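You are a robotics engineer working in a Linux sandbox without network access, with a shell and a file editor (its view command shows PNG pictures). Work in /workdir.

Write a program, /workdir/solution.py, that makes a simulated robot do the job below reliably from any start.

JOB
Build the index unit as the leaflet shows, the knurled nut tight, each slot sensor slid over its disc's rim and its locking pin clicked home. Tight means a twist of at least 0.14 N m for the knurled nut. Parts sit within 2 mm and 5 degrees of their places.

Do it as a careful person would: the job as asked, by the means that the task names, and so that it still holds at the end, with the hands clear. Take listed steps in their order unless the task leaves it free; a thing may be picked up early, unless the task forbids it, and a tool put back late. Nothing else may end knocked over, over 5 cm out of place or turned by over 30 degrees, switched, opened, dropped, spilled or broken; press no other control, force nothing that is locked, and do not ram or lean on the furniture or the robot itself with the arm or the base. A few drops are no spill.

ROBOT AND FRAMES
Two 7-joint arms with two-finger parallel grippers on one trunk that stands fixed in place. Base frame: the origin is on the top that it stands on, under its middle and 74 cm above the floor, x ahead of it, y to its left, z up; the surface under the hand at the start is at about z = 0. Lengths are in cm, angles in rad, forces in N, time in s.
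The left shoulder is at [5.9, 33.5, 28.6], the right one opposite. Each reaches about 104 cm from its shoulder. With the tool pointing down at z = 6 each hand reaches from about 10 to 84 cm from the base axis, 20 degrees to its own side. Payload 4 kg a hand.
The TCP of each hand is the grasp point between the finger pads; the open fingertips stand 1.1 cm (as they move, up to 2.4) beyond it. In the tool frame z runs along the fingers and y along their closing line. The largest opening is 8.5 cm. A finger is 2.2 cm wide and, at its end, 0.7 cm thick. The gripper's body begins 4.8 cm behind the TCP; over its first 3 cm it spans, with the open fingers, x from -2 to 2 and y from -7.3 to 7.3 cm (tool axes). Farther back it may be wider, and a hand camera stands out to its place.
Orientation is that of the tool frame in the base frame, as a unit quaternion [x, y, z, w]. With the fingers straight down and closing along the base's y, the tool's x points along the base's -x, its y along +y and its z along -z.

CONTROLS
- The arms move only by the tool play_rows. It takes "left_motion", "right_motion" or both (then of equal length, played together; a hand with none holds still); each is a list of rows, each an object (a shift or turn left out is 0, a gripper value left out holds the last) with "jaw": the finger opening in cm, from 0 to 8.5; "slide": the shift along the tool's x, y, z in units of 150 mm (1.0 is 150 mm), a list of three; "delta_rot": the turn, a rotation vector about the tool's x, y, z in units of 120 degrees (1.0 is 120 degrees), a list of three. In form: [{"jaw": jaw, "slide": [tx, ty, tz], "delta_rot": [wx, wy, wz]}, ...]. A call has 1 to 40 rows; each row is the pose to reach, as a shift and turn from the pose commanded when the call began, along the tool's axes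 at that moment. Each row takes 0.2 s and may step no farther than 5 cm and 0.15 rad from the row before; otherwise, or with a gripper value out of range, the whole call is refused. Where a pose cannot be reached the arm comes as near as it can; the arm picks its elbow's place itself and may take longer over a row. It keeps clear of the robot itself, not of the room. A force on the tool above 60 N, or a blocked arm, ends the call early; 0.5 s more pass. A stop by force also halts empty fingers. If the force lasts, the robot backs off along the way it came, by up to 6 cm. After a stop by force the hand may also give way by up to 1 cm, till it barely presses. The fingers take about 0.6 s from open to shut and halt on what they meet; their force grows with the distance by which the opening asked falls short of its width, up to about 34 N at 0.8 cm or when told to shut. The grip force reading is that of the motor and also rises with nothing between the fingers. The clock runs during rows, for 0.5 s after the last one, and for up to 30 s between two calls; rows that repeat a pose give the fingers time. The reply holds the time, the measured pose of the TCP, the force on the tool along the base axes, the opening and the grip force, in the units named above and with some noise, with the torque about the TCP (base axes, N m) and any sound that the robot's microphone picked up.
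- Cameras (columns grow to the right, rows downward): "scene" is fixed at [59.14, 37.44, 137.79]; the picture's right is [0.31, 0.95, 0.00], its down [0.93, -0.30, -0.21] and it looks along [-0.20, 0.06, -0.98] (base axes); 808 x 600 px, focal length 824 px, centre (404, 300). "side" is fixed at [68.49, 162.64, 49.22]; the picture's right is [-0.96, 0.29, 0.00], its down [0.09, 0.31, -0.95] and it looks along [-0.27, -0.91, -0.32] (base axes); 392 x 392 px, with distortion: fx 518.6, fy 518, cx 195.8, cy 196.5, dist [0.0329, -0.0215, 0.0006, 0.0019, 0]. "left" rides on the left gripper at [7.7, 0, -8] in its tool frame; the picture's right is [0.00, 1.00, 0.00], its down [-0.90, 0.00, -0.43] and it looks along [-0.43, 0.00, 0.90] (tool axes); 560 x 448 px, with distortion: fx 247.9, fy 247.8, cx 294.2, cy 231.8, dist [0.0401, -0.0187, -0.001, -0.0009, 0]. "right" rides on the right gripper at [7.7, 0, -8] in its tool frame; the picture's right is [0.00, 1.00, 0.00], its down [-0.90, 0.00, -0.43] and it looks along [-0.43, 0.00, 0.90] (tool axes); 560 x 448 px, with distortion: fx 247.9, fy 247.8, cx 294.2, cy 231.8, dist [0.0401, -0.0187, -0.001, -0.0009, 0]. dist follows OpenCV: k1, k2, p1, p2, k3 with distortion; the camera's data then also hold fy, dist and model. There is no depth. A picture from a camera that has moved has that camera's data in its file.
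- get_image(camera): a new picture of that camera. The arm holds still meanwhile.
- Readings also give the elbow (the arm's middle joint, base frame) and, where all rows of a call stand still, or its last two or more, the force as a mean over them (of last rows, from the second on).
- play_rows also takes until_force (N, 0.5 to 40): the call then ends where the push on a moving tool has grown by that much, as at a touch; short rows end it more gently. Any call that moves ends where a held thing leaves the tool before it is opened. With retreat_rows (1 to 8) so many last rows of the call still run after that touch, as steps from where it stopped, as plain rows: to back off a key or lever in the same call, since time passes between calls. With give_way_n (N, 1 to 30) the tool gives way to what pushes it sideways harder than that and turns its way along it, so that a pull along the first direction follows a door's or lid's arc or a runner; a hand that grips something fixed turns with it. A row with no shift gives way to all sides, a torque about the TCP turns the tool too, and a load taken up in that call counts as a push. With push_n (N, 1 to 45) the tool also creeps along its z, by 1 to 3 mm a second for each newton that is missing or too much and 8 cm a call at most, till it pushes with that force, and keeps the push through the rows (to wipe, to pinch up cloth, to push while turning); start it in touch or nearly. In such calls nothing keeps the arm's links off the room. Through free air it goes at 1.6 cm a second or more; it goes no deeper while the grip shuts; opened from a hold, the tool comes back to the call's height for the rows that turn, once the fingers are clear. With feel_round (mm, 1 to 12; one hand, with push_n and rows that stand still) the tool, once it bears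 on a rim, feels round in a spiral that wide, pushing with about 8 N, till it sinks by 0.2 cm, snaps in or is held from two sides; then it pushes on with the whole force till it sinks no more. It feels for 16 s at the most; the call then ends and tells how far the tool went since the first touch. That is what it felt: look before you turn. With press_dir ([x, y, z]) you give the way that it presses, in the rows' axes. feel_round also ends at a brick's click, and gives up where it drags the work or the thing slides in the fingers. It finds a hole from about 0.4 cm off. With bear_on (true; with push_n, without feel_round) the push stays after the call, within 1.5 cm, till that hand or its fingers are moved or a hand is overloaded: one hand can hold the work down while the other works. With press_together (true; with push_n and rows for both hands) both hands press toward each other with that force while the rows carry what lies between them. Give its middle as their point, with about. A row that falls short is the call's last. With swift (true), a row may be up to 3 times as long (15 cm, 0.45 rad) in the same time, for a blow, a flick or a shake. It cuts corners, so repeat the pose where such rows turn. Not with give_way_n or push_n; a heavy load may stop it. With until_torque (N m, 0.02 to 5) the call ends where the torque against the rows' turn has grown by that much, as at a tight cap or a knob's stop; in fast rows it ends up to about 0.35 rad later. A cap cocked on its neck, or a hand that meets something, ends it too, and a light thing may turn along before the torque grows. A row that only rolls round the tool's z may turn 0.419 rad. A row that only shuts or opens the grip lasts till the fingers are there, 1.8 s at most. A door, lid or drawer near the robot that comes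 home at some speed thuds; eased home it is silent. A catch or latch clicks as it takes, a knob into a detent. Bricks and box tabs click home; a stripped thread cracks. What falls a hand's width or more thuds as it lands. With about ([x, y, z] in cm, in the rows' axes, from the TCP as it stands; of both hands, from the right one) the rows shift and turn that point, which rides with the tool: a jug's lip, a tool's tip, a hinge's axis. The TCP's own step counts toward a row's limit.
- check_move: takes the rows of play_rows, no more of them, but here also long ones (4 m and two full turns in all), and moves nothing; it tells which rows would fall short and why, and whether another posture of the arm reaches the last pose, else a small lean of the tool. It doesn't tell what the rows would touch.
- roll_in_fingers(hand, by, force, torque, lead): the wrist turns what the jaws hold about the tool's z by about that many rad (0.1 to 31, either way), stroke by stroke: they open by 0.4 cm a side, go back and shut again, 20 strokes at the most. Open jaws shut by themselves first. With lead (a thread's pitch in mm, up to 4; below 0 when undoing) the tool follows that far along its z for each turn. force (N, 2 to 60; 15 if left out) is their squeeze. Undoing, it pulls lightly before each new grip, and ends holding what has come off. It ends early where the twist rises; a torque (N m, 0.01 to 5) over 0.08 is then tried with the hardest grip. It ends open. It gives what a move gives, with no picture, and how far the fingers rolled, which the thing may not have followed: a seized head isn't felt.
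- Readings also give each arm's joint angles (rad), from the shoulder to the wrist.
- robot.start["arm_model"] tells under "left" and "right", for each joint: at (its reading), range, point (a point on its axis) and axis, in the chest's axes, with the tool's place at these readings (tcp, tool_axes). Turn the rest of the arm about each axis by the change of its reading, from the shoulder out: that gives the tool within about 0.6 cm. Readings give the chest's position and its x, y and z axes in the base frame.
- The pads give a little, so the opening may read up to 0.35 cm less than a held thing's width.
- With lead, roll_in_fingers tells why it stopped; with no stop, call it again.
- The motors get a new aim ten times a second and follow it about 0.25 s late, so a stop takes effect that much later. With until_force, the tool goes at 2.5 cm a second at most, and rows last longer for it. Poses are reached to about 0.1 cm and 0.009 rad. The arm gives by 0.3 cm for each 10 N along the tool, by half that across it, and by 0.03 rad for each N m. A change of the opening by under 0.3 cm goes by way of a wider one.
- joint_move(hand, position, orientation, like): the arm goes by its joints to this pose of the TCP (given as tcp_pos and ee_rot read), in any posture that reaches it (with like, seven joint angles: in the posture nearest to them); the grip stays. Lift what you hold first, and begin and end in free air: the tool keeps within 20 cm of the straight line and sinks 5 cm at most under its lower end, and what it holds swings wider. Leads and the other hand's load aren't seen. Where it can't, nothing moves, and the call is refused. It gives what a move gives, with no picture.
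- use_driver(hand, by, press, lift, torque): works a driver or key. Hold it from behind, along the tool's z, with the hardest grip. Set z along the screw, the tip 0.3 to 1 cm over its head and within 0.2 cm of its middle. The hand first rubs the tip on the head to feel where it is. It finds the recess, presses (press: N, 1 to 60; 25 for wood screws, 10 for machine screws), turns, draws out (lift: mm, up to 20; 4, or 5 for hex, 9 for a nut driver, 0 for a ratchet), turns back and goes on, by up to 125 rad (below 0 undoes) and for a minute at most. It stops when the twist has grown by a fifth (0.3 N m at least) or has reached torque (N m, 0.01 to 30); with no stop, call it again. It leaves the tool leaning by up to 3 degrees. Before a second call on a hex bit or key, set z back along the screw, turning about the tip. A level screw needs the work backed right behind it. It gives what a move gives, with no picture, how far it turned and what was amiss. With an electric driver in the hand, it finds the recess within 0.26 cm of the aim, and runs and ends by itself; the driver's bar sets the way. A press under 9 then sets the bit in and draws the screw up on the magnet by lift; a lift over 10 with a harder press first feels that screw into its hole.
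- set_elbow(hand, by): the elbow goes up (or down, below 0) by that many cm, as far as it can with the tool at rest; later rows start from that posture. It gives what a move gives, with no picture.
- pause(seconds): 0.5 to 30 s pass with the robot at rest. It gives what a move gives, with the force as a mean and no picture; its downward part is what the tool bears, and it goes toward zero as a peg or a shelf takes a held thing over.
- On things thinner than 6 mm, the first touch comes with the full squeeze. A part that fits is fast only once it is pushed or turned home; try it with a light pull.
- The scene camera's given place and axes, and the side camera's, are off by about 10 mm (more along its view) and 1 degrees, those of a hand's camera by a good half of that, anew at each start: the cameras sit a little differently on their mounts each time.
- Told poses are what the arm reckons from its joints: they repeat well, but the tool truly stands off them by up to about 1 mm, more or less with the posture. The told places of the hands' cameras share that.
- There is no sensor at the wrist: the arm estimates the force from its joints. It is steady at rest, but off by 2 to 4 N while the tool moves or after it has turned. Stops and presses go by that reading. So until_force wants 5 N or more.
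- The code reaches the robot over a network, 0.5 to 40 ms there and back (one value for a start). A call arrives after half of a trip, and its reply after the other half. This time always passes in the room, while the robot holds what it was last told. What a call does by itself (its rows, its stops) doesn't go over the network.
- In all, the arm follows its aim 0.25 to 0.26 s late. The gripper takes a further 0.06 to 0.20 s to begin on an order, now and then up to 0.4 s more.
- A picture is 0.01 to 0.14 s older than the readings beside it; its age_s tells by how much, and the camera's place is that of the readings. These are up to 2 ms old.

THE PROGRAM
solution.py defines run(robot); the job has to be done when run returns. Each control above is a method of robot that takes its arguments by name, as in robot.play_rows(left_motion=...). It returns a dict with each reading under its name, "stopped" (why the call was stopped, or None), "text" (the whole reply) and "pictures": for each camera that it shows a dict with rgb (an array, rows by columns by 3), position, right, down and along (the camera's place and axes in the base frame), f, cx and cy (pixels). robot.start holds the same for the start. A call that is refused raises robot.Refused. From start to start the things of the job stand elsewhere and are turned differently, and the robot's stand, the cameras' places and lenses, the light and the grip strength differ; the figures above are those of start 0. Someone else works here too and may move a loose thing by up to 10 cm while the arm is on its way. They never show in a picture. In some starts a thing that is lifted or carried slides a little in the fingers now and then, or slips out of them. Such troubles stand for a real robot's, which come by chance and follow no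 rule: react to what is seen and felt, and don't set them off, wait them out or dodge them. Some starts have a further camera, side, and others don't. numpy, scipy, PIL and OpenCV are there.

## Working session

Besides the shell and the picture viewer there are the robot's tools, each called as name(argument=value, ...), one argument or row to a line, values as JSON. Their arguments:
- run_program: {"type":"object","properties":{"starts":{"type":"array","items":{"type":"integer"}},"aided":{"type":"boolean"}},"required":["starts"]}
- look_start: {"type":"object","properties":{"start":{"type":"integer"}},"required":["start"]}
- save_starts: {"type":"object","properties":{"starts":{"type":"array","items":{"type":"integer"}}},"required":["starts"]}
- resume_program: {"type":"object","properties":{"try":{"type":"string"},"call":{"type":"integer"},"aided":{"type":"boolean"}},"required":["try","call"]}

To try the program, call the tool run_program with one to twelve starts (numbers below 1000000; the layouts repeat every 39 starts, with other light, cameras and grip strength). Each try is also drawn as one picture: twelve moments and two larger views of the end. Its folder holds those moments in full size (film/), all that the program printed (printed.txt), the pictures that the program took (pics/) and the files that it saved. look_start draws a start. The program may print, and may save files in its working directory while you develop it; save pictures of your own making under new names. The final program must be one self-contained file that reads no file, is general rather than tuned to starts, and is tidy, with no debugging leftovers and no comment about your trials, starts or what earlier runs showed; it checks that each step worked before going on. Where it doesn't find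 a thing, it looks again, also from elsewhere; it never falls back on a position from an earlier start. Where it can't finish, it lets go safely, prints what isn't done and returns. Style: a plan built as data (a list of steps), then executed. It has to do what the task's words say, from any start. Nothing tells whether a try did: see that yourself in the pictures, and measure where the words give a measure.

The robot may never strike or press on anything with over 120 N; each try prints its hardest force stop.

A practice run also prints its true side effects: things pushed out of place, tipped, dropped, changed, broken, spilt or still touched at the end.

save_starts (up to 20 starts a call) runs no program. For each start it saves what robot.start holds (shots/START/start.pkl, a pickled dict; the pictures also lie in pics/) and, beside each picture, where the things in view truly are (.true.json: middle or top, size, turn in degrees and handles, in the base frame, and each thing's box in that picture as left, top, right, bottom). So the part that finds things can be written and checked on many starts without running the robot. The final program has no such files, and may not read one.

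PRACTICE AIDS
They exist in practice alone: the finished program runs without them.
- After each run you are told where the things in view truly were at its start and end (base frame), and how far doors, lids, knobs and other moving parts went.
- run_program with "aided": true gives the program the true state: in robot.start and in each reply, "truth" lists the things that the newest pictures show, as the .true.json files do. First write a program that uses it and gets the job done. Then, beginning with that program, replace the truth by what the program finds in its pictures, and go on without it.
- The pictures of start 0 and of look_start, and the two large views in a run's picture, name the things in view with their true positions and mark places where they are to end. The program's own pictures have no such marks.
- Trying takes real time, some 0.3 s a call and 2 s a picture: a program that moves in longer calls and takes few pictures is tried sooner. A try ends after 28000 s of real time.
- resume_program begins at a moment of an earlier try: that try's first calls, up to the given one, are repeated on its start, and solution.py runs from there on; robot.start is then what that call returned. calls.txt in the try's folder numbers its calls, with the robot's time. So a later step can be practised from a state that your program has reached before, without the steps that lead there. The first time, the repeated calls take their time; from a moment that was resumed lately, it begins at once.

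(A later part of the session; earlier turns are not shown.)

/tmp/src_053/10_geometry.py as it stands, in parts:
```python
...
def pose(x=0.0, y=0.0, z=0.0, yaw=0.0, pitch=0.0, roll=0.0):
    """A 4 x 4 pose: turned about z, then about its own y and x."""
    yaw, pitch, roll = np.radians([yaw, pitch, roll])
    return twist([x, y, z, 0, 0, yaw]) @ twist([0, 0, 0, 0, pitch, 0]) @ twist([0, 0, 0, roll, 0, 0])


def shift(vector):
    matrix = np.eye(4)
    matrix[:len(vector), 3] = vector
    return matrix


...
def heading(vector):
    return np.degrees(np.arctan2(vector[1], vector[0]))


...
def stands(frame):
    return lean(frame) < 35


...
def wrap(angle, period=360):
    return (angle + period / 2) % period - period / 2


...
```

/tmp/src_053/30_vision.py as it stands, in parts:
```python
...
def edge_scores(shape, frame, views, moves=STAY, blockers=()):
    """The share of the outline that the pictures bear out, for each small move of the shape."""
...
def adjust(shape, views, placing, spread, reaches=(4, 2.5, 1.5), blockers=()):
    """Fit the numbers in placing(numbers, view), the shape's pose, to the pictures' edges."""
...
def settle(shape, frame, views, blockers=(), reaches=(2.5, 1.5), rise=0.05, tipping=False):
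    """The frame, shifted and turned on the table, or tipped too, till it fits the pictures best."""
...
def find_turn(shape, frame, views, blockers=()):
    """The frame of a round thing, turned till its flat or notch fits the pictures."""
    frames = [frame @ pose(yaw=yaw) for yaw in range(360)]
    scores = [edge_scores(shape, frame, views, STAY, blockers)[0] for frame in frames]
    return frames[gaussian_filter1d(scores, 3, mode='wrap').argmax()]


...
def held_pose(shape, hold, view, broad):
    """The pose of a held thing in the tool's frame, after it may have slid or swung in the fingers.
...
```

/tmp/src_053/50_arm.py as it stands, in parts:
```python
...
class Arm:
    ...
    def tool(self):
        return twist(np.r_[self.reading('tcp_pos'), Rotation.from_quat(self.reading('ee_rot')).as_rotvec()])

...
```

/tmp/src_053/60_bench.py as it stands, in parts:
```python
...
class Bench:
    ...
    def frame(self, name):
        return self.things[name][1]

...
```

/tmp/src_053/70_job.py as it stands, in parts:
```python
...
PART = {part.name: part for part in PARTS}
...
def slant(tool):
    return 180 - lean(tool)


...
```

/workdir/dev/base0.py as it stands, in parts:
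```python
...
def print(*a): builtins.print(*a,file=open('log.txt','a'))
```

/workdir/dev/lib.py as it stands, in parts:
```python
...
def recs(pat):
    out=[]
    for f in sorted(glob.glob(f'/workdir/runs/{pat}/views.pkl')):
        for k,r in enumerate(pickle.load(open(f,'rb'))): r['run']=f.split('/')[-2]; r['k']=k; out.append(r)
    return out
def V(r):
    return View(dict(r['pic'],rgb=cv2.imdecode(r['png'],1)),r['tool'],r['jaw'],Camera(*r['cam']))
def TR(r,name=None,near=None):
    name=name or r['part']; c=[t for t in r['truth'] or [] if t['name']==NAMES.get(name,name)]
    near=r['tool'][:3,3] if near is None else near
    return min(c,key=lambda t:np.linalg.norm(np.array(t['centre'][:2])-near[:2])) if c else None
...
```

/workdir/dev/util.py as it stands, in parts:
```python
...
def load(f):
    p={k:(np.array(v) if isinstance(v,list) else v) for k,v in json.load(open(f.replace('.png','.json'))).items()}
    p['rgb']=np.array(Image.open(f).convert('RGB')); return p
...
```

```bash
cd /workdir; cmp solution.py /tmp/solution_053.py && echo same; head -5 runs/053_start126/calls.txt; tail -3 runs/053_start126/calls.txt; cut -c1-200 runs/053_start126/calls.txt | sed -E 's/[0-9.]+/N/g' | sort | uniq -c | sort -rn | head -20; ls runs/053_start126/pics | head; ls runs/053_start126/pics | wc -l; df -h /workdir | tail -1; cat dev/wrap.py
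```

```text
same
1 1.2 s play_rows
2 2.8 s play_rows
3 5.4 s joint_move
4 8.4 s joint_move
5 8.4 s get_image
920 1955.4 s joint_move
921 1955.4 s get_image
922 1958.3 s play_rows
    483 N N s play_rows
    213 N N s get_image
    210 N N s joint_move
     16 N N s set_elbow
000_left.json
000_left.png
000_right.json
000_right.png
000_scene.json
000_scene.png
000_side.json
000_side.png
006_left.json
006_left.png
434
/dev/vda        252G  8.1G   74G  10% /


# ======================= development wrapper (not part of the final program)
import pickle, time, traceback, builtins
np.set_printoptions(suppress=True,precision=2,linewidth=220)
DEV=dict(truth=None,views=[],n=0,b=None,step='')
def log(*a): builtins.print(*a,file=open('log.txt','a'))
NAMES={'bearing':'ball bearing','shaft':'index shaft','pulley':'timing pulley','spacer':'spacer ring','nut':'knurled nut','short sensor':'short slot sensor','tall sensor':'tall slot sensor','first pin':'locking pin','second pin':'locking pin'}
def tr(name,near=None):
    c=[t for t in DEV['truth'] or [] if t['name']==NAMES.get(name,name)]
    if not c: return None
    return min(c,key=lambda t:0 if near is None else np.linalg.norm(np.array(t['centre'][:2])-near[:2]))
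def ts(name,near=None):
    t=tr(name,near); return '' if t is None else f"TRUE {t['centre']} y{t['yaw']} t{t['tilt']} z{t['foot_top_z'][0]}"
def fs(F): return f"{F[:3,3]} y{heading(F[:,0]):.1f} l{lean(F):.1f}"
def tf(F): return f"{F[:3,3]} y{heading(F[:,1])-90:.0f} t{np.degrees(np.arcsin(-F[2,0])):.0f}"
_call=Arm.call
def call(self,control,goal,**k):
    DEV['n']+=1
    try: return _call(self,control,goal,**k)
    except OutOfReach as e: DEV['n']-='refused' in str(e); log('  OUT',e); raise
    finally:
        r=self.reply; DEV['truth']=r.get('truth') or DEV['truth']
        rows=k.get(self.side+'_motion'); o={a:b for a,b in k.items() if a.startswith('until')}
        if rows and 'jaw' in rows[0]: o['jaw']=round(rows[0]['jaw'],2)
        if any('out of reach' in x for x in r) and 'by' not in k: log('  SHORT',[(x,r[x]) for x in r if 'out of reach' in x],self.joints())
        b=DEV['b']; nm=DEV.get('part')
        log('   .',DEV['n'],r['time_s'],'rows' if rows else 'swing',o or '',tf(goal),'err',(self.tool()-goal)[:3,3],'F',self.reading('contact_force'),self.reading('torque')[2],'w',self.jaw(),(r['stopped'] or '')[:40],r.get('heard') or '',ts(nm,goal[:3,3]) if nm else '',rel() if nm=='nut' else '')
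Arm.call=call
_le=Arm.lift_elbow
def le(self): DEV['n']+=1; _le(self)
Arm.lift_elbow=le
_view=Arm.view
class Spy:
    def __init__(s,r): s.r=r
    def __getattr__(s,k): return getattr(s.r,k)
    def get_image(s,**k):
        g=s.r.get_image(**k); DEV['truth']=g.get('truth') or DEV['truth']; return g
def view(self,camera):
    DEV['n']+=1; v=_view(self,camera); b=DEV['b']
    who=[f.name for f in traceback.extract_stack() if f.name in dir(Builder) or f.name in('survey','get_bearings')] or ['lost']
    DEV['views'].append(dict(n=DEV['n'],who=who,part=DEV.get('part'),pic={k:x for k,x in v.picture.items() if k!='rgb'},png=cv2.imencode('.png',v.picture['rgb'])[1],tool=v.tool,jaw=v.jaw,cam=tuple(camera),truth=DEV['truth'],hold=b.hold,flat=b.flat,things={k:f for k,(s,f) in b.bench.things.items()}))
    log('   . view',len(DEV['views'])-1,'call',DEV['n'],who[-1]); return v
Arm.view=view
def trace(cls,name,show):
    f=getattr(cls,name) if cls else globals()[name]
    def g(*a,**k):
        t=time.time(); r=f(*a,**k)
        try: log(' ',name,show(r,*a),f'({time.time()-t:.0f}s)')
        except Exception as e: log(' ',name,'??',e)
        return r
    setattr(cls,name,g) if cls else globals().__setitem__(name,g)
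trace(None,'calibrate',lambda r,*a:f"{len(a[0])} {untwist(inverse(TOLD_MOUNT)@r[0].mount)*[1,1,1,57,57,57]} {r[0].gains} {fs(r[1])}")
trace(None,'sightings',lambda r,*a:str([k for k,v in globals().items() if v is a[0]][0])+' '+' | '.join(f'{s:.2f} {fs(F)}' for s,F in r[:2]))
trace(Handler,'search',lambda r,b,p:p.name+' '+fs(b.bench.frame(p.name))+' '+ts(p.name,b.bench.frame(p.name)[:3,3]))
trace(Handler,'plan_move',lambda r,b,p:f"{tf(r[0].tool)} -> {tf(r[1]@inverse(b.bench.frame(p.name))@r[0].tool)} {'' if r[2] else 'RELAY'}")
trace(None,'held_pose',lambda r,s,h,v,b:f"{(r-h)[:3,3]} {np.degrees(untwist(r@inverse(h))[4]):.1f} was {fs(v.tool@h)} "+ts(DEV['part'],v.tool[:3,3]))
trace(Handler,'lower',lambda r,b,*a:f"gap {r:.2f}")
trace(Handler,'move',lambda r,b,p:f"{r} "+ts(p.name,b.bench.frame(p.name)[:3,3]))
trace(Handler,'examine',lambda r,b,p,g:f"{p.name} {r[0]:.2f} {fs(r[1])}")
trace(Builder,'notch_angle',lambda r,b:f"{r:.1f} "+ts('home disc'))
trace(Builder,'nut_gap',lambda r,b:f"{r:.2f} "+ts('nut')+' '+rel())
def rel():
    a,b=tr('nut'),tr('shaft') or tr('home disc'); return f"rel {(a['yaw']-b['yaw'])%360} {b['name'][:5]} {b['yaw']}" if a and b else ''
_find_turn=find_turn
def find_turn(shape,frame,*a):
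    F=_find_turn(shape,frame,*a); t=tr([p.name for p in PARTS if p.shape is shape][0])
    e=t and wrap(heading(F[:,0])-t['yaw']); log('  find_turn','err',e and round(e,1))
    return F@pose(yaw=-e) if t and CHEAT_FLAT else F
_carry_out=carry_out
def carry_out(builder,step,arguments):
    DEV['b']=builder; DEV['part']=arguments[0] if step.__name__=='fit' else 'nut' if 'nut' in step.__name__ or 'notch' in step.__name__ else None
    def s(b,*a):
        log('STEP',step.__name__,*a,'call',DEV['n'],f"real {time.time()-DEV['t0']:.0f}")
        try:
            step(b,*a)
        except Trouble as e: log('  TROUBLE',e); raise
    r=_carry_out(builder,s,arguments)
    if STOP_AFTER in (step.__name__,*arguments): raise KeyboardInterrupt
    return r
_run=run
_init=Builder.__init__
def init(self,robot):
    _init(self,robot)
    if RESUME:
        name,n,first=RESUME; r=[r for r in pickle.load(open(f'/workdir/runs/{name}/views.pkl','rb')) if r['n']<=n][-1]
        self.bench.camera=Camera(*r['cam']); self.flat=r['flat']; DEV['n']=n
        sh={'plate':PLATE,'leaflet':EASEL,'board':BOARD,**{p.name:p.shape for p in PARTS}}
        self.bench.things.update({k:(sh[k],F) for k,F in r['things'].items() if k in sh})
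        del PLAN[:[first in p[0] for p in PLAN].index(True)]
Builder.__init__=init
def run(robot):
    DEV['t0']=time.time()
    try: _run(Spy(robot))
    except KeyboardInterrupt: pass
    except Exception: log(traceback.format_exc()); print('EXC')
    finally: log('END',DEV['n'],f"real {time.time()-DEV['t0']:.0f}"); pickle.dump(DEV['views'],open('views.pkl','wb'))
def drop(b,part,place):
    """Practice only: lets the part fall somewhere on its way."""
    rng=DEV.setdefault('rng',np.random.default_rng(int(1e4*b.bench.camera.gains[0])))
    b.bench.load=at_height(apply(b.hold,part.shape.points),0.1); goal=raised(b.arm.aim,rng.uniform(*DROP_HEIGHT))
    goal[:2,3]+=rng.uniform(0,1)**2*(b.plate()@part.seat-goal)[:2,3]
    for g in [goal@pose(pitch=rng.uniform(-DROP_TILT,DROP_TILT)) for _ in range(4)]+[goal]:
        for h in 0,4,8:
            if np.isfinite(b.bench.strain(raised(g,h),part.width+1,[0])) and b.bench.route(raised(g,h)): break
        else: continue
        b.bench.travel(raised(g,h)); break
    else: b.arm.lift(8)
    b.arm.grip(b.arm.jaw()+.6); b.arm.grip(0); log('  DROPPED',part.name,'from',tf(b.arm.aim),ts(part.name,b.arm.aim[:3,3])); raise Trouble('dropped')
_carry=Handler.carry
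def carry(self,part,place):
    if part.name in DROP: DROP.remove(part.name); drop(self,part,place)
    _carry(self,part,place)
Handler.carry=carry
def short_build():
    PLAN[:]=[p for p in PLAN if p[1].__name__ not in('run_nut_down','tighten_nut','aim_notch','inspect')]
    global _carry_out; c=_carry_out
    def _carry_out(b,s,a):
        try: c(b,s,a)
        except Stuck:
            if not a or b.hold is not None or a[0] in('bearing','shaft'): raise
            b.loose.discard(a[0]); log('  LOST',a[0],ts(a[0]))
    g=Handler.guesses
    def guesses(self,part):
        for k,x in enumerate(g(self,part)):
            yield x
            if k>=5: return
    Handler.guesses=guesses
DROP=[]; DROP_TILT=0; DROP_HEIGHT=(3,11)
RESUME=None; CHEAT_FLAT=False; STOP_AFTER=None
```

View /workdir/runs/053_start122/film.png

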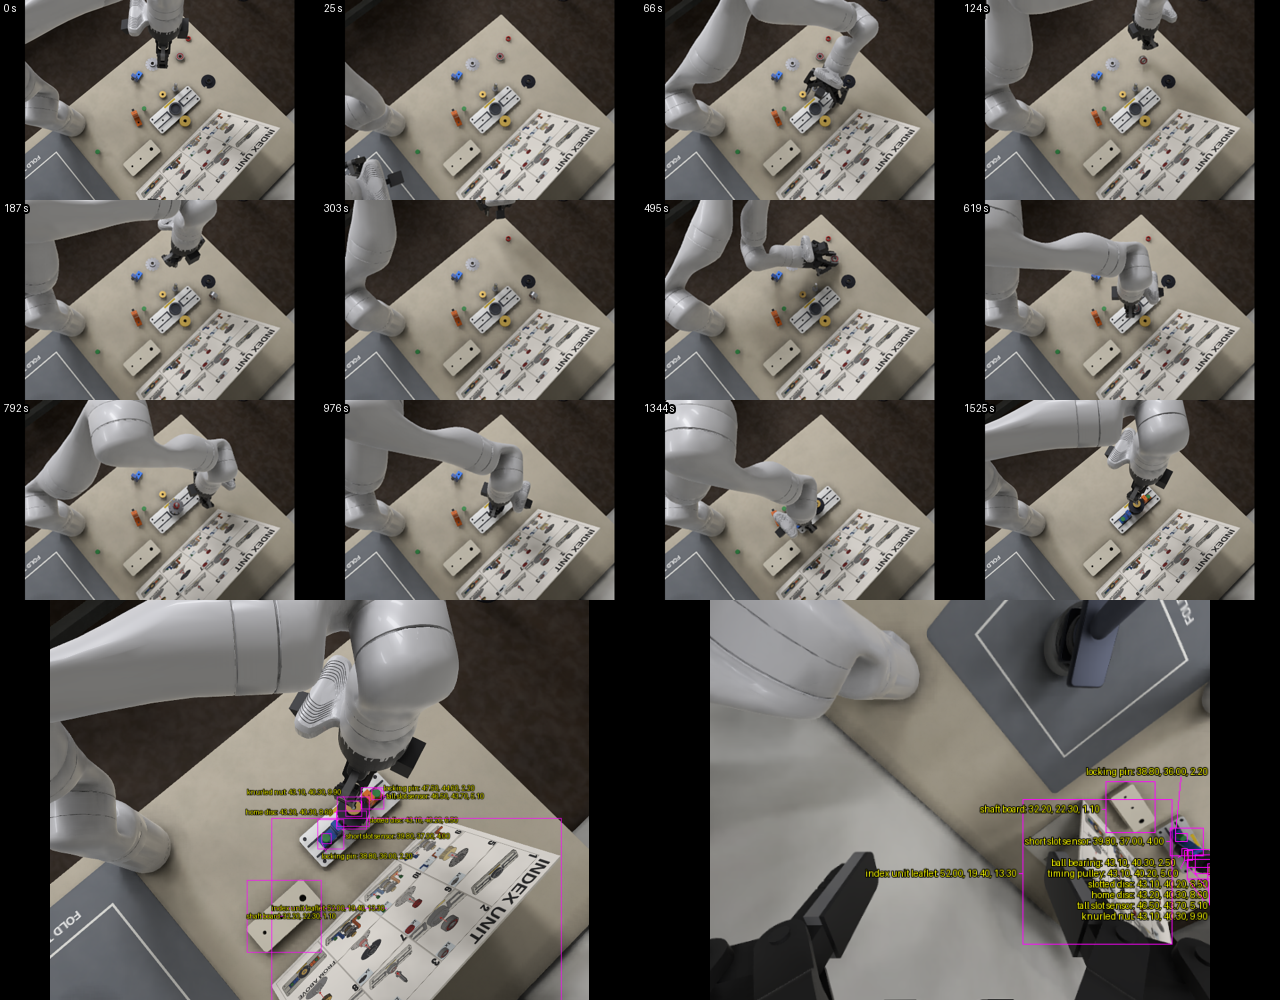

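View /workdir/runs/053_start142/film.png

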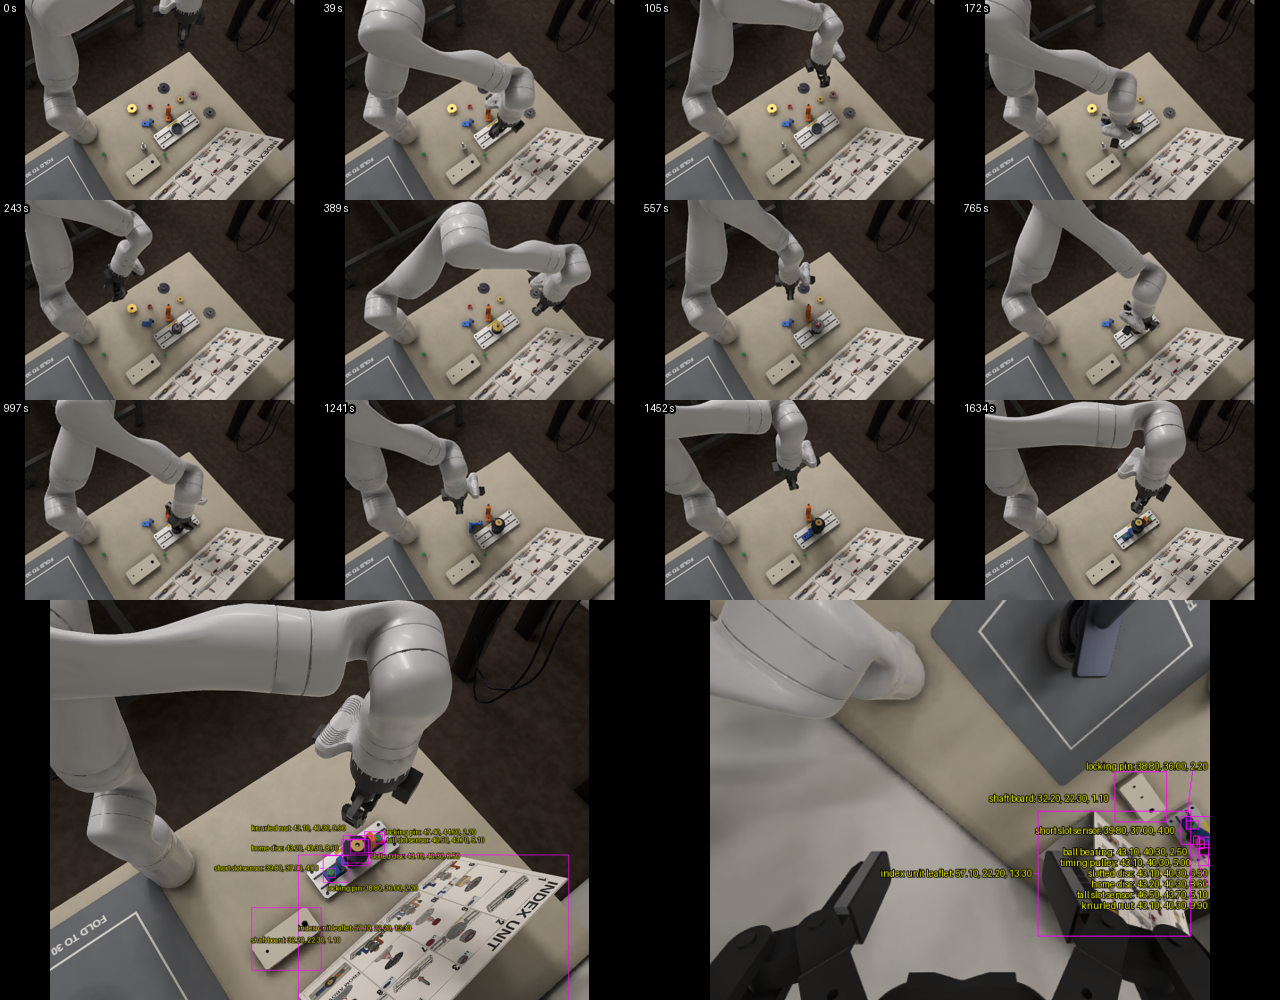

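```bash
cd /workdir; cat dev/lib.py; for d in runs/051_* runs/052_*; do echo "== $d: $(grep -E 'find_turn err|^STEP (fit (pulley|slotted|home)|find_flat)' $d/log.txt | sed -E 's/STEP (fit )?(\S+).*/|\2/; s/ *find_turn err //' | tr '\n' ' ')"; done
```

```text
import glob,pickle,sys,time
sys.path.insert(0,'/workdir/dev')
import __main__
for _f in sorted(glob.glob('/workdir/src/*.py')): exec(compile(open(_f).read(),_f,'exec'))
__main__.Camera=Camera
from util import sheet,crop
from lay import layout
from PIL import Image,ImageDraw
np.set_printoptions(suppress=True,precision=3,linewidth=200)
def told(p):
    C=shift(p['position']); C[:3,:3]=Rotation.from_matrix(np.c_[p['right'],p['down'],p['along']]).as_matrix(); return C
def mkview(p,mount=TOLD_MOUNT,doubt=3,off=0):
    T=told(p)@inverse(TOLD_MOUNT); T[:3,3]-=off
    return View(p,T,p.get('w',8.5),mount._replace(margin=doubt) if isinstance(mount,tuple) else Camera(mount,margin=doubt))
def overlay(v,things,size=300,half=None,dots=True,gamma=1):
    P=np.vstack([v.outline(s,f)[1] for s,f in things])
    if not len(P): return Image.new('RGB',(size,size))
    c=np.round((P.max(0)+P.min(0))/2); h=half or int(np.ptp(P,axis=0).max()/2+7)
    im=crop(v.picture['rgb'],*c,h,size,gamma); d=ImageDraw.Draw(im)
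    if dots:
        for u,w in (P-c+h+.5)*size/2/h: d.rectangle([u-.6,w-.6,u+.4,w+.4],fill=(255,0,255))
    return im
SH={'ball bearing':BEARING,'index shaft':SHAFT,'timing pulley':PULLEY,'slotted disc':SLOTTED_DISC,'spacer ring':SPACER,'home disc':HOME_DISC,'short slot sensor':SHORT_SENSOR,'tall slot sensor':TALL_SENSOR,'knurled nut':NUT,'locking pin':PIN,'shaft board':BOARD,'plate':PLATE}
def true_frame(t):
    F=pose(*t['centre'][:2],t['foot_top_z'][0],t['yaw'])
    return F@shift([-.95 if 'sensor' in t['name'] else -4 if 'board' in t['name'] else 0])
STARTS=[0,7,12,17,23,26,29,30,31,34,35,37]
def survey(i,mount=TOLD_MOUNT,doubt=20):
    s=pickle.load(open(f'/workdir/runs/025_start{i}/views.pkl','rb'))
    off=np.mean([(told(p)@inverse(TOLD_MOUNT))[:3,3]-p['cmd'][:3,3] for p in s],0)
    return [mkview(p,mount,doubt,off) for p in s]
NAMES={'bearing':'ball bearing','shaft':'index shaft','pulley':'timing pulley','spacer':'spacer ring','nut':'knurled nut','short sensor':'short slot sensor','tall sensor':'tall slot sensor','first pin':'locking pin','second pin':'locking pin'}
def recs(pat):
    out=[]
    for f in sorted(glob.glob(f'/workdir/runs/{pat}/views.pkl')):
        for k,r in enumerate(pickle.load(open(f,'rb'))): r['run']=f.split('/')[-2]; r['k']=k; out.append(r)
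    return out
def V(r):
    return View(dict(r['pic'],rgb=cv2.imdecode(r['png'],1)),r['tool'],r['jaw'],Camera(*r['cam']))
def TR(r,name=None,near=None):
    name=name or r['part']; c=[t for t in r['truth'] or [] if t['name']==NAMES.get(name,name)]
    near=r['tool'][:3,3] if near is None else near
    return min(c,key=lambda t:np.linalg.norm(np.array(t['centre'][:2])-near[:2])) if c else None
SHP={'plate':PLATE,'leaflet':EASEL,'board':BOARD,'left base':ARM_BASE,'right base':ARM_BASE,'trunk':TRUNK,**{p.name:p.shape for p in PARTS}}
def B(r):
    b=Bench.__new__(Bench); b.things={k:(SHP[k],F) for k,F in r['things'].items()}; return b
== runs/051_start49: |find_flat 1.4 |pulley -0.8 -0.8 |slotted 0.0 0.0 |home 0.2 0.2 
== runs/051_start50: |find_flat -0.2 |pulley -1.0 -1.0 |slotted 0.5 0.5 |home 0.3 0.3 |home -0.2 -0.2 
== runs/051_start55: |find_flat -5.1 |pulley 0.9 0.9 |slotted 0.8 0.8 |home -0.4 -0.4 
== runs/051_start56: |find_flat 3.2 |pulley 1.3 0.3 |slotted 0.9 0.9 |home 0.1 0.1 
== runs/051_start57: |find_flat -0.3 |pulley -1.6 -1.6 |slotted -0.1 -0.1 |home 0.7 -0.3 
== runs/051_start58: |find_flat 1.5 |pulley -1.4 -1.4 |slotted 0.2 -0.8 |slotted 1.2 -0.1 0.4 0.4 |home -0.4 -0.4 
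== runs/051_start59: |find_flat -2.9 |pulley 2.5 1.5 |slotted 0.6 0.6 |home -0.0 -1.0 
== runs/051_start61: |find_flat 3.2 |pulley 0.3 0.3 |slotted -0.1 -0.1 |slotted -0.4 -0.4 |slotted -0.2 -1.2 |slotted -0.4 -0.4 |home -0.1 0.9 
== runs/052_start46: |find_flat 1.5 |pulley -0.5 -0.5 |slotted 0.4 0.4 |slotted 0.4 0.4 |home -0.1 -0.1 
== runs/052_start62: |find_flat 0.4 |pulley 0.1 0.1 |slotted -0.1 -0.1 |home 0.6 -0.4 
== runs/052_start63: |find_flat -1.5 |pulley -1.0 -1.0 |slotted -0.3 -0.3 |home -0.8 0.2 
== runs/052_start66: |find_flat 0.9 |pulley -1.3 -1.3 |slotted -0.8 0.2 |home 0.8 0.8 
== runs/052_start67: |find_flat -2.1 |pulley 2.9 |pulley -1.0 -1.0 |slotted -0.3 -0.3 |home -0.2 -1.2 
== runs/052_start71: |find_flat -0.5 |pulley -2.1 -1.1 |pulley 0.3 0.3 |slotted -0.1 -0.1 |home 1.4 1.4 
== runs/052_start75: |find_flat -1.6 |pulley -1.0 -2.0 |slotted 0.3 0.3 |home -0.6 -0.6 
== runs/052_start95: |find_flat 0.5 |pulley -4.3 -3.3 |slotted 0.4 0.4 |slotted 0.2 0.2 |home -0.2 -0.2 
```

```bash
cd /workdir && ls runs | grep -E '^(04[7-9]|05)' | tr '\n' ' '; cat > dev/f1.py <<'E'
exec(open('/workdir/dev/lib.py').read())
cases=[]
for d in sorted(glob.glob('/workdir/runs/04[7-9]_*')+glob.glob('/workdir/runs/05[0-2]_*')+glob.glob('/workdir/runs/04[01]_*')):
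    try: R=recs(d.split('/')[-1])
    except Exception as e: print(d,e); continue
    f=[r for r in R if 'find_flat' in r['who']][-5:]
    if len(f)==5 and TR(f[-1],'shaft'): cases.append(('shaft',f))
    for name in ('pulley','slotted disc','home disc'):
        ks=[i for i,r in enumerate(R) if r['part']==name and r['who'][-1]=='pick']
        for i in ks[:1]:
            g=[r for r in R[i-2:i+1] if r['part']==name]
            if len(g)==3 and TR(g[0],name) and TR(g[-1],name) and TR(g[0],name)['centre']==TR(g[-1],name)['centre']: cases.append((name,g))
pickle.dump(cases,open('/tmp/turn_cases.pkl','wb'))
from collections import Counter
print(Counter(n for n,_ in cases))
print(TR(cases[0][1][-1],'shaft'))
E
python3 dev/f1.py
```

```text
047_start14 047_start17 047_start2 047_start29 047_start31 047_start37 047_start7 047_start8 048_start8 049_start8 050_start17 050_start39 050_start40 050_start51 050_start54 050_start60 050_start65 050_start72 051_start49 051_start50 051_start55 051_start56 051_start57 051_start58 051_start59 051_start61 052_start46 052_start62 052_start63 052_start66 052_start67 052_start71 052_start75 052_start95 053_start120 053_start121 053_start122 053_start123 053_start126 053_start142 053_start151 053_start155 Counter({'shaft': 40, 'pulley': 39, 'slotted disc': 39, 'home disc': 39})
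{'name': 'index shaft', 'centre': [36.1, 33.2, 5.9], 'size': [2.2, 2.2, 8.2], 'yaw': -47.0, 'tilt': 0, 'foot_top_z': [1.8, 10.0]}
```

```bash
cd /workdir && ls -la /tmp/turn_cases.pkl && cat > dev/f2.py <<'E'
exec(open('/workdir/dev/lib.py').read())
cases=pickle.load(open('/tmp/turn_cases.pkl','rb'))
want=sys.argv[1]
def per_view(shape,frame,views,span=14,sig=3,rise=0.3):
    yaws=np.arange(-span,span+.1,.5); tot=0
    for v in views:
        s=adjust(shape,[v],lambda n,_: shift(n)@frame,[.2,.2,.2],(2,1.5))
        tot=tot+np.array([edge_scores(shape,shift(s)@frame@pose(yaw=y),[v])[0] for y in yaws])
    return frame@pose(yaw=yaws[gaussian_filter1d(tot,2*sig,mode='nearest').argmax()])
def joint(shape,frame,views,reaches=(2,1.5,1.5)):
    def placing(n,v):
        k=1+3*views.index(v); return shift(n[k:k+3])@frame@pose(yaw=n[0])
    return frame@pose(yaw=adjust(shape,views,placing,[20]+[.2]*3*len(views),reaches)[0])
E=[]
for name,rs in cases:
    if name!=want: continue
    views=[V(r) for r in rs]; t=TR(rs[-1],name); shape=PART[name].shape
    if name=='shaft': seen=rs[-1]['things']['plate']@PART['shaft'].seat
    else: seen=rs[-1]['things'][name]
    if not stands(seen) or t['tilt']>3: continue
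    F=find_turn(shape,settle(shape,seen,views,rise=0.3),views)
    e=[wrap(heading(G[:,0])-t['yaw']) for G in (F,per_view(shape,F,views),joint(shape,F,views))]
    E.append(e); print(rs[0]['run'],np.round(e,1),[TR(r,name) and TR(r,name)['yaw'] for r in rs][::2],t['tilt'],flush=True)
E=np.array(E); E=E[np.abs(E[:,0])<20]; print('mean',E.mean(0),'rms',np.sqrt((E**2).mean(0)),'max',np.abs(E).max(0))
E
(python3 dev/f2.py shaft > /tmp/f2a.txt 2>&1 & python3 dev/f2.py pulley > /tmp/f2b.txt 2>&1; wait); paste <(cut -c1-70 /tmp/f2a.txt) <(cut -c1-36 /tmp/f2b.txt) | head -42; tail -qn1 /tmp/f2a.txt /tmp/f2b.txt
```

```text
-rw-r--r-- 1 agent agent 178338760 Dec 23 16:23 /tmp/turn_cases.pkl
040_start13 [-0.6 -0.1 -0.6] [-47.0, -47.0, -47.0] 0	040_start13 [ 0.6  1.1 -1.5] [-56.0,
040_start35 [-2.  -0.   1.1] [125.0, 125.0, 125.0] 0	040_start35 [0.  0.5 1.1] [116.0, 11
041_start2 [-0.6 -0.6 -0. ] [-164.0, -164.0, -164.0] 0	041_start2 [-2.8 -2.3 -1.1] [-64.0, 
041_start29 [0.  0.  1.5] [-137.0, -137.0, -137.0] 0	041_start29 [1.5 1.5 0.5] [12.0, 12.
041_start30 [-5.2 -3.7 -0.5] [-164.0, -164.0, -164.0] 0	041_start30 [-0.3 -1.8 -1. ] [-23.0,
041_start37 [ 1.6  1.1 -0.6] [-76.0, -76.0, -76.0] 0	041_start37 [ 0.2 -0.3  1.4] [-81.0,
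041_start7 [ 1.2  1.2 -0.7] [-87.0, -87.0, -87.0] 0	041_start7 [-0.  -0.   1.6] [-132.0,
041_start8 [-0.7 -0.2  0.8] [90.0, 90.0, 90.0] 0	041_start8 [0.2 0.2 0.3] [86.0, 86.0
047_start14 [ 0.1 -1.4  0.6] [93.0, 93.0, 93.0] 0	047_start14 [ 2.5 -0.5  0.3] [-93.0,
047_start17 [-1.9 -0.9  1.3] [104.0, 104.0, 104.0] 0	047_start17 [-0.7 -1.2 -0.2] [-4.0, 
047_start2 [-0.6 -1.1  0.1] [-164.0, -164.0, -164.0] 0	047_start2 [-1.7 -1.2  0.1] [-64.0, 
047_start29 [0.5 0.  1.2] [-135.0, -135.0, -135.0] 0	047_start29 [-0.6 -0.6  0.7] [12.0, 
047_start31 [3.3 2.3 1.2] [-26.0, -26.0, -26.0] 0	047_start31 [-0.5 -1.   0.3] [147.0,
047_start37 [ 0.2 -1.3 -0.8] [-82.0, -82.0, -82.0] 0	047_start37 [-0.5 -1.5 -0.2] [-81.0,
047_start7 [-1.5 -0.5  1.1] [107.0, 107.0, 107.0] 0	047_start7 [-2.  -1.5  1.2] [-132.0,
047_start8 [-1.7  0.3  0.5] [89.0, 89.0, 89.0] 0	047_start8 [-0.2 -0.2  0.4] [86.0, 8
050_start17 [0.5 1.  2. ] [106.0, 106.0, 106.0] 0	050_start17 [-2.1 -1.6 -1. ] [-4.0, 
050_start39 [ 0.6 -0.4 -0.2] [-77.0, -77.0, -77.0] 0	050_start39 [1.4 0.9 0.3] [108.0, 10
050_start40 [-2.2 -1.7  0.7] [98.0, 98.0, 98.0] 0	050_start40 [ 0.8  0.3 -0.2] [175.0,
050_start51 [-0.4  1.1 -2.4] [-129.0, -129.0, -129.0] 0	050_start51 [-2.1 -2.6 -1.7] [164.0,
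050_start54 [-0.1  0.4  1.2] [63.0, 63.0, 63.0] 0	050_start54 [-2.  -1.5  0.7] [142.0,
050_start60 [-0.  -0.5 -0.8] [167.0, 167.0, 167.0] 0	050_start60 [1.1 1.1 3.3] [-139.0, -
050_start65 [-1.9  1.6 -1.2] [65.0, 65.0, 65.0] 0	050_start65 [-0.6 -1.1  0.3] [-11.0,
050_start72 [-3.4 -1.4  0.1] [179.0, 179.0, 179.0] 0	050_start72 [-0.2 -0.2 -0.8] [77.0, 
051_start49 [1.4 0.9 0.2] [2.0, 2.0, 2.0] 0	051_start49 [-1.3 -1.3  0.1] [133.0,
051_start50 [-0.2 -0.2  0.1] [-112.0, -112.0, -112.0] 0	051_start50 [-0.9 -0.9  0.5] [-49.0,
051_start55 [-5.1 -1.6 -0.3] [163.0, 163.0, 163.0] 0	051_start55 [ 0.1 -0.4 -0.5] [93.0, 
051_start56 [3.2 2.2 2.6] [96.0, 96.0, 96.0] 0	051_start56 [-0.3  0.2  0.6] [-4.0, 
051_start57 [-0.3 -0.3  0. ] [-145.0, -145.0, -145.0] 0	051_start57 [-1.6 -1.1  0.1] [-26.0,
051_start58 [ 1.5  1.  -0.2] [37.0, 37.0, 37.0] 0	051_start58 [-1.6 -1.1  0.7] [-114.0
051_start59 [-2.9 -3.4 -0.9] [-165.0, -165.0, -165.0] 0	051_start59 [ 1.4  1.9 -0.1] [-104.0
051_start61 [3.2 1.7 1.3] [-21.0, -21.0, -21.0] 0	051_start61 [ 0.6  0.1 -1.5] [-175.0
052_start46 [ 1.5  0.5 -0.2] [109.0, 109.0, 109.0] 0	052_start46 [-0.7 -1.2 -0.5] [-132.0
052_start62 [0.4 1.4 2.6] [-90.0, -90.0, -90.0] 0	052_start62 [0.5 0.5 0.6] [120.0, 12
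052_start63 [-1.5 -0.   1.1] [125.0, 125.0, 125.0] 0	052_start63 [-1.3 -1.3  0.1] [-16.0,
052_start66 [ 0.9  0.4 -0.3] [13.0, 13.0, 13.0] 0	052_start66 [-0.7 -1.2  0.3] [-123.0
052_start67 [-2.1 -1.6  0.1] [-164.0, -164.0, -164.0] 0	052_start71 [-0.6 -1.1 -0.8] [-97.0,
052_start71 [-0.5  0.5  0.8] [67.0, 67.0, 67.0] 0	052_start75 [-1.5 -2.  -0.6] [-160.0
052_start75 [-1.6 -1.6 -1.7] [-151.0, -151.0, -151.0] 0	052_start95 [-3.8 -3.8 -3.4] [-4.0, 
052_start95 [0.5 0.  0.1] [100.0, 100.0, 100.0] 0	mean [-0.51  -0.676  0.007] rms [1.3
mean [-0.399 -0.112  0.272] rms [1.936 1.322 1.085] max [5.246 3.746 2	
mean [-0.399 -0.112  0.272] rms [1.936 1.322 1.085] max [5.246 3.746 2.599]
mean [-0.51  -0.676  0.007] rms [1.358 1.338 1.08 ] max [3.801 3.801 3.385]
```

```bash
cd /workdir && cat > dev/f3.py <<'E'
exec(open('/workdir/dev/lib.py').read())
cases=pickle.load(open('/tmp/turn_cases.pkl','rb'))
def joint(shape,frame,views,reaches=(2,1.5,1.5),sp=20,sh=.2):
    def placing(n,v):
        k=1+3*views.index(v); return shift(n[k:k+3])@frame@pose(yaw=n[0])
    return frame@pose(yaw=adjust(shape,views,placing,[sp]+[sh]*3*len(views),reaches)[0])
VAR=[((2,1.5,1.5),20,.2),((2,1.5),20,.2),((1.5,1.5),20,.2),((2,1.5,1.5),3,.2),((2,1.5,1.5),1.5,.1),((2,1.5,1,1),20,.2),((2.5,2,2,2),20,.2)]
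for want in sys.argv[1:]:
    E=[]; T=0
    for name,rs in cases:
        if name!=want: continue
        views=[V(r) for r in rs]; t=TR(rs[-1],name); shape=PART[name].shape
        seen=rs[-1]['things']['plate']@PART['shaft'].seat if name=='shaft' else rs[-1]['things'][name]
        if not stands(seen) or t['tilt']>3: continue
        F=find_turn(shape,settle(shape,seen,views,rise=0.3),views)
        t0=time.time(); E.append([wrap(heading(G[:,0])-t['yaw']) for G in [F]+[joint(shape,F,views,*v) for v in VAR]]); T+=time.time()-t0
    E=np.array(E); n=len(E); E=E[np.abs(E[:,0])<20]
    print(want,n,len(E),'s/fit',T/n/len(VAR)); print(' mean',E.mean(0).round(2)); print(' rms ',np.sqrt((E**2).mean(0)).round(2)); print(' max ',np.abs(E).max(0).round(2))
E
(python3 dev/f3.py shaft "home disc" > /tmp/f2a.txt 2>&1 & python3 dev/f3.py pulley "slotted disc" > /tmp/f2b.txt 2>&1; wait); cat /tmp/f2a.txt /tmp/f2b.txt
```

```text
shaft 40 40 s/fit 0.6346824790750231
 mean [-0.4   0.27  0.26  0.27  0.2   0.05  0.32  0.32]
 rms  [1.94 1.09 1.05 1.05 1.02 1.23 1.29 1.  ]
 max  [5.25 2.6  2.52 2.54 2.8  3.41 2.93 2.71]
home disc 39 39 s/fit 0.1562165882124569
 mean [-0.03 -0.07 -0.08 -0.08 -0.08 -0.07 -0.07 -0.1 ]
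 rms  [0.57 0.37 0.37 0.37 0.37 0.37 0.39 0.38]
 max  [1.39 0.98 0.98 1.   0.98 0.99 1.05 0.92]
pulley 39 39 s/fit 0.08115185835422613
 mean [-0.51  0.01 -0.07 -0.1  -0.25 -0.4   0.04  0.06]
 rms  [1.36 1.08 0.92 1.02 1.   1.2  1.5  0.86]
 max  [3.8  3.38 3.34 3.72 3.73 3.81 4.64 2.28]
slotted disc 39 39 s/fit 0.22490582797990175
 mean [0.07 0.15 0.18 0.16 0.16 0.15 0.17 0.15]
 rms  [0.52 0.55 0.54 0.57 0.55 0.55 0.62 0.49]
 max  [1.31 1.35 1.31 1.34 1.34 1.32 1.41 1.22]
```

```bash
cd /workdir && cat > dev/f4.py <<'E'
exec(open('/workdir/dev/lib.py').read())
for d in sorted(glob.glob('/workdir/runs/05[0-2]_*')):
    R=recs(d.split('/')[-1]); out=[]
    f=[r for r in R if 'find_flat' in r['who']]
    if not f: continue
    y0=TR(f[-1],'shaft')['yaw']; ax=f[-1]['things']['plate'][:2,3]
    def st(r,ref):
        o=[]
        for n in ('shaft','pulley','slotted disc','home disc'):
            t=TR(r,n)
            if t and np.linalg.norm(t['centre'][:2]-ax)<.6: o.append(int(wrap(t['yaw']-ref,180)))
        return ','.join(map(str,o))
    for name in ('pulley','slotted disc','spacer','home disc'):
        g=[r for r in R if r['part']==name]
        if g: out.append(st(g[-1],y0))
    g=[r for r in R if 'notch_angle' in r['who']]
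    if g:
        out.append('| run down '+st(g[0],TR(g[0],'shaft')['yaw'])); out.append('| end '+st(R[-1],-135))
    est=wrap(heading(R[-1]['things']['plate'][:,0])+[r for r in R if r['part']=='pulley'][0]['flat']-y0)
    print(d.split('/')[-1],f'est {est:.1f}','  '.join(out))
E
python3 dev/f4.py
```

```text
050_start17 est 0.5 1,2  1,2,0  1,2,0  1,2,0,1  | run down 0,1,-1,-1  | end 2,3,1,1
050_start39 est 0.4 -1,-2  0,-1,0  0,-1,0  0,-1,0,0  | run down 0,-1,0,0  | end 0,-1,0,0
050_start40 est -0.4 -1,-1  -1,-1,0  -1,-1,0  -1,-1,0,0  | run down 0,1,1,1  | end -1,-1,0,0
050_start51 est 0.2 0,3  0,3,1  0,3,1  0,3,1,1
050_start54 est -1.2 1,0  1,0,4  1,0,4  1,0,4,-1  | run down 0,-1,3,0  | end 0,0,3,0
050_start60 est 0.5 0,-1  0,-1,0  0,-1,0  0,-1,0,0  | run down 0,0,0,0  | end -1,-1,-1,-1
050_start65 est 179.0 3,0  3,0,-3  3,0,-3  3,0,-3,-1  | run down 0,-3,-5,-1  | end 0,-3,-5,-2
050_start72 est -3.3 -2,-3  -2,-3,-3  -2,-3,-3  -2,-3,-3,-2  | run down 0,0,0,0  | end 0,0,0,0
051_start49 est 1.4 1,2  2,3,1  2,3,1  2,3,1,1  | run down 0,1,-1,0  | end 1,2,1,1
051_start50 est -0.2 1,1  1,1,-3  1,1,-3  1,1,-3,0  | run down 0,0,-4,0  | end -1,0,-5,-1
051_start55 est -5.1 -2,-7  -1,-4,-2  -1,-4,-2  -1,-4,-2,-5  | run down 0,-2,-2,-2  | end 2,0,-1,0
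051_start56 est 3.2 6,9  6,9,2  6,9,2  6,9,2,3  | run down 0,3,-4,0  | end 1,5,-2,2
051_start57 est -0.3 1,1  0,1,0  0,1,0  0,1,0,0  | run down 0,0,0,0  | end 0,0,0,0
051_start58 est 1.5 2,7  2,7,1  2,7,1  2,7,1,2  | run down 0,5,0,0  | end -2,3,-2,-2
051_start59 est -2.9 -1,-4  -1,-4,-3  -1,-4,-3  -1,-4,-3,-2  | run down 0,-3,-2,0  | end 0,-3,-2,0
051_start61 est 3.2 1,3  1,3,4  1,3,4  1,3,4,2  | run down 0,1,0,-2  | end 2,2,1,0
052_start46 est 1.5 0,2  0,2,2  0,2,2  0,2,2,2  | run down 0,1,1,1  | end 1,2,2,1
052_start62 est 0.4 0,0  1,1,1  1,1,1  1,1,1,1  | run down 0,1,0,0  | end 0,0,0,0
052_start63 est -1.5 0,0  0,0,-1  0,0,-1  0,0,-1,-2  | run down 0,0,0,0  | end -4,-4,-4,3
052_start66 est 0.9 1,2  1,2,0  1,2,0  1,2,0,0  | run down 0,2,0,0  | end 0,2,0,0
052_start67 est -2.1 0,-2  -1,-2,-3  -1,-2,-3  -1,-2,-3,-2  | run down 0,-2,-3,-1  | end -1,-2,-3,-1
052_start71 est -0.5 -1,0  -1,0,0  -1,0,0  -1,0,0,-2  | run down 0,1,1,0  | end 1,2,2,1
052_start75 est -1.6 1,4  1,4,-1  1,4,-1  1,4,-1,-1  | run down 0,2,-3,-1  | end 1,4,-2,1
052_start95 est 0.5 1,4  1,4,1  1,4,1  1,4,1,1  | run down 0,3,0,0  | end -1,2,-1,-1
```

```bash
cd /workdir && cat > dev/f5.py <<'E'
exec(open('/workdir/dev/lib.py').read())
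rows={}
for d in sorted(glob.glob('/workdir/runs/05[0-2]_*')+glob.glob('/workdir/runs/04[017]_*')):
    try: R=recs(d.split('/')[-1])
    except Exception: continue
    for a,b in zip(R,R[1:]):
        if a['part'] in('pulley','slotted disc','home disc') and a['who'][-1]=='pick' and b['who'][-1]=='check_hold':
            ta,tb=TR(a),TR(b)
            if not ta or not tb or ta['tilt']>3 or tb['tilt']>12: continue
            r0=wrap(heading(a['tool'][:,1])-ta['yaw']); r1=wrap(heading(b['tool'][:,1])-tb['yaw'])
            rows.setdefault(a['part'],[]).append((round(r0%180,1),round(r1%180,1),round(wrap(r1-r0),1),round(slant(a['tool']))))
for k,v in rows.items():
    print(k); print('; '.join(f'{a:.0f}>{b:.1f}({c:+.1f})'+(f't{t}' if t else '') for a,b,c,t in sorted(v)))
E
python3 dev/f5.py
```

```text
pulley
0>0.4(-0.1)t16; 14>13.2(-0.4)t5; 14>14.9(+0.8); 15>16.1(+1.3); 26>25.8(-0.1)t32; 28>27.7(-0.7); 29>29.0(-0.1); 29>28.2(-0.9); 29>29.7(+0.2); 30>30.6(+1.0); 57>57.6(+0.9); 59>59.1(+0.3); 59>58.5(-0.7); 74>70.5(-3.6); 76>70.3(-6.1)t23; 78>77.1(-0.5); 102>103.0(+0.7); 105>105.2(+0.4); 105>105.4(+0.5); 105>104.8(-0.4); 117>116.2(-0.3)t32; 118>118.4(+0.2); 118>115.1(-3.4); 120>120.2(-0.1); 121>120.2(-0.5)t32; 133>133.5(+0.0)t5; 134>134.7(+0.8)t5; 149>150.0(+0.8); 150>149.7(-0.4); 151>150.6(-0.4); 163>164.3(+0.9); 164>163.2(-0.7); 166>165.5(-0.4)t22; 166>166.8(+0.8); 179>179.6(+0.7); 179>179.6(+0.6)t45; 179>178.9(-0.4)t16; 179>179.5(+0.1)
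slotted disc
0>0.5(+0.0); 1>179.6(-1.0); 1>0.3(-0.6); 1>0.5(-0.4)t1; 1>0.7(-0.3); 15>15.4(+0.3); 15>14.8(-0.5); 30>29.4(-0.5); 30>29.2(-1.0); 30>30.1(-0.2); 30>30.3(-0.1); 30>30.2(-0.2); 45>45.1(-0.1); 60>60.0(-0.0); 75>75.4(+0.6); 75>74.4(-0.9); 76>74.8(-0.9)t1; 76>74.7(-1.3)t12; 90>89.6(-0.1); 90>89.5(-0.4); 90>90.0(-0.3); 105>105.9(+1.2); 105>108.8(+3.5); 106>105.5(-0.1); 106>106.6(+1.0); 119>119.3(+0.2); 120>119.2(-0.2); 120>115.7(-4.1)t6; 120>119.7(-0.2); 120>119.4(-0.9)t1; 134>133.7(-0.4); 134>135.0(+0.6)t5; 150>150.0(+0.4); 150>149.4(-0.9); 150>150.9(+0.5); 151>150.6(-0.1)t1; 164>165.7(+1.8); 165>165.2(+0.1); 179>179.1(+0.2)
home disc
1>0.2(-0.6); 29>29.0(-0.0); 29>30.4(+1.1); 31>30.4(-0.1); 45>45.3(+0.3); 45>45.0(-0.1); 59>59.3(-0.0); 60>58.8(-1.1); 60>60.0(+0.0); 60>60.1(+0.1); 60>60.3(-0.0); 75>75.4(+0.3); 75>74.5(-0.9); 75>74.4(-1.0); 90>89.3(-0.3); 90>90.0(+0.3); 90>89.6(-0.2); 90>89.6(-0.3); 90>90.1(+0.0); 90>88.8(-1.5); 104>104.3(+0.1)t5; 104>105.7(+1.4)t5; 105>105.0(+0.1); 119>119.5(+0.9); 119>119.8(+0.4); 120>119.2(-0.5); 120>119.7(-0.2); 120>120.7(+0.4); 120>120.4(-0.1); 134>134.9(+0.4); 135>134.5(-0.5); 136>136.5(+0.2); 149>149.2(+0.2); 150>149.8(+0.1); 150>149.8(+0.0); 151>150.3(-0.4); 165>164.9(-0.0); 166>165.7(+0.1); 180>178.8(-0.7)
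```

```bash
cd /workdir && cat > dev/f6.py <<'E'
exec(open('/workdir/dev/lib.py').read())
def joint(shape,frame,views,reaches=(2.5,2,2,2),sp=20,sh=.2):
    def placing(n,v):
        k=1+3*views.index(v); return shift(n[k:k+3])@frame@pose(yaw=n[0])
    return frame@pose(yaw=adjust(shape,views,placing,[sp]+[sh]*3*len(views),reaches)[0])
rows={}
for d in sorted(glob.glob('/workdir/runs/05[0-2]_*')+glob.glob('/workdir/runs/04[017]_*')):
    try: R=recs(d.split('/')[-1])
    except Exception: continue
    for a,b in zip(R,R[1:]):
        if a['part'] in('pulley','slotted disc','home disc') and a['who'][-1]=='pick' and b['who'][-1]=='check_hold' and 'insert' in b['who']:
            tb=TR(b); p=PART[a['part']]
            if not tb or tb['tilt']>20: continue
            v=V(b); F=v.tool@held_pose(p.shape,b['hold'],v,True)
            e=[wrap(heading(G[:,0])-tb['yaw']) for G in (F,joint(p.shape,F,[v]),joint(p.shape,F,[v],(4,2.5,2,2)),joint(p.shape,F,[v],sp=2))]
            rows.setdefault(p.name,[]).append(e)
            if np.abs(e).max()>2.2: print(b['run'],p.name,np.round(e,1),tb['tilt'],round(slant(v.tool)))
for k,E in rows.items():
    E=np.array(E); print(k,len(E),'mean',E.mean(0).round(2),'rms',np.sqrt((E**2).mean(0)).round(2),'max',np.abs(E).max(0).round(1))
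E
python3 dev/f6.py
```

```text
040_start35 pulley [-0.4  2.3  2.8 -0.3] 0 22
041_start2 pulley [-3.5 -0.7 -0.8 -3.2] 0 0
041_start30 pulley [-0.8 -2.6 -2.4 -0.9] 0 0
041_start37 slotted disc [-1.4 -2.3 -2.3 -2.2] 0 0
047_start14 pulley [2.4 0.4 0.4 2.2] 0 0
047_start2 pulley [-2.5 -2.6 -2.6 -2.5] 0 0
047_start29 pulley [-1.6 -4.2 -4.3 -1.8] 0 32
047_start31 home disc [ 0.3 -2.3 -2.3 -0.1] 0 0
047_start8 home disc [-0.9 -2.3 -2.3 -2.1] 0 0
050_start17 pulley [-1.5 -2.3 -1.9 -1.6] 0 45
050_start17 home disc [-0.4 -2.4 -2.4 -0.7] 0 0
050_start39 home disc [ 0.1 -3.1 -2.9 -0.1] 0 0
050_start51 home disc [-0.1  2.3  2.   0. ] 0 0
050_start54 slotted disc [-5.2 -2.  -2.  -3.5] 0 5
051_start50 slotted disc [3.7 5.5 0.5 5.4] 1 0
051_start56 pulley [-5.8 -0.5 -0.4 -5.3] 3 23
051_start58 pulley [-4.8  0.1  0.2 -4.2] 0 0
051_start61 home disc [1.3 2.4 2.4 2.2] 0 0
052_start66 pulley [-2.  -2.4 -2.4 -2. ] 0 0
052_start71 home disc [1.5 7.8 7.7 1.8] 0 0
052_start75 pulley [-5.6 -1.1 -1.1 -4.9] 0 0
052_start75 home disc [-0.6  3.   2.9 -0.2] 0 0
052_start95 pulley [-3.4  0.2 -1.6 -3.4] 0 32
052_start95 home disc [-0.5  2.8  3.  -0. ] 0 0
pulley 38 mean [-0.9  -0.39 -0.42 -0.86] rms [2.07 1.38 1.41 1.88] max [5.8 4.2 4.3 5.3]
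slotted disc 39 mean [-0.01  0.2   0.04  0.14] rms [1.17 1.26 0.87 1.28] max [5.2 5.5 2.3 5.4]
home disc 39 mean [-0.18  0.11  0.14 -0.23] rms [0.65 1.99 1.96 0.99] max [1.5 7.8 7.7 2.2]
```

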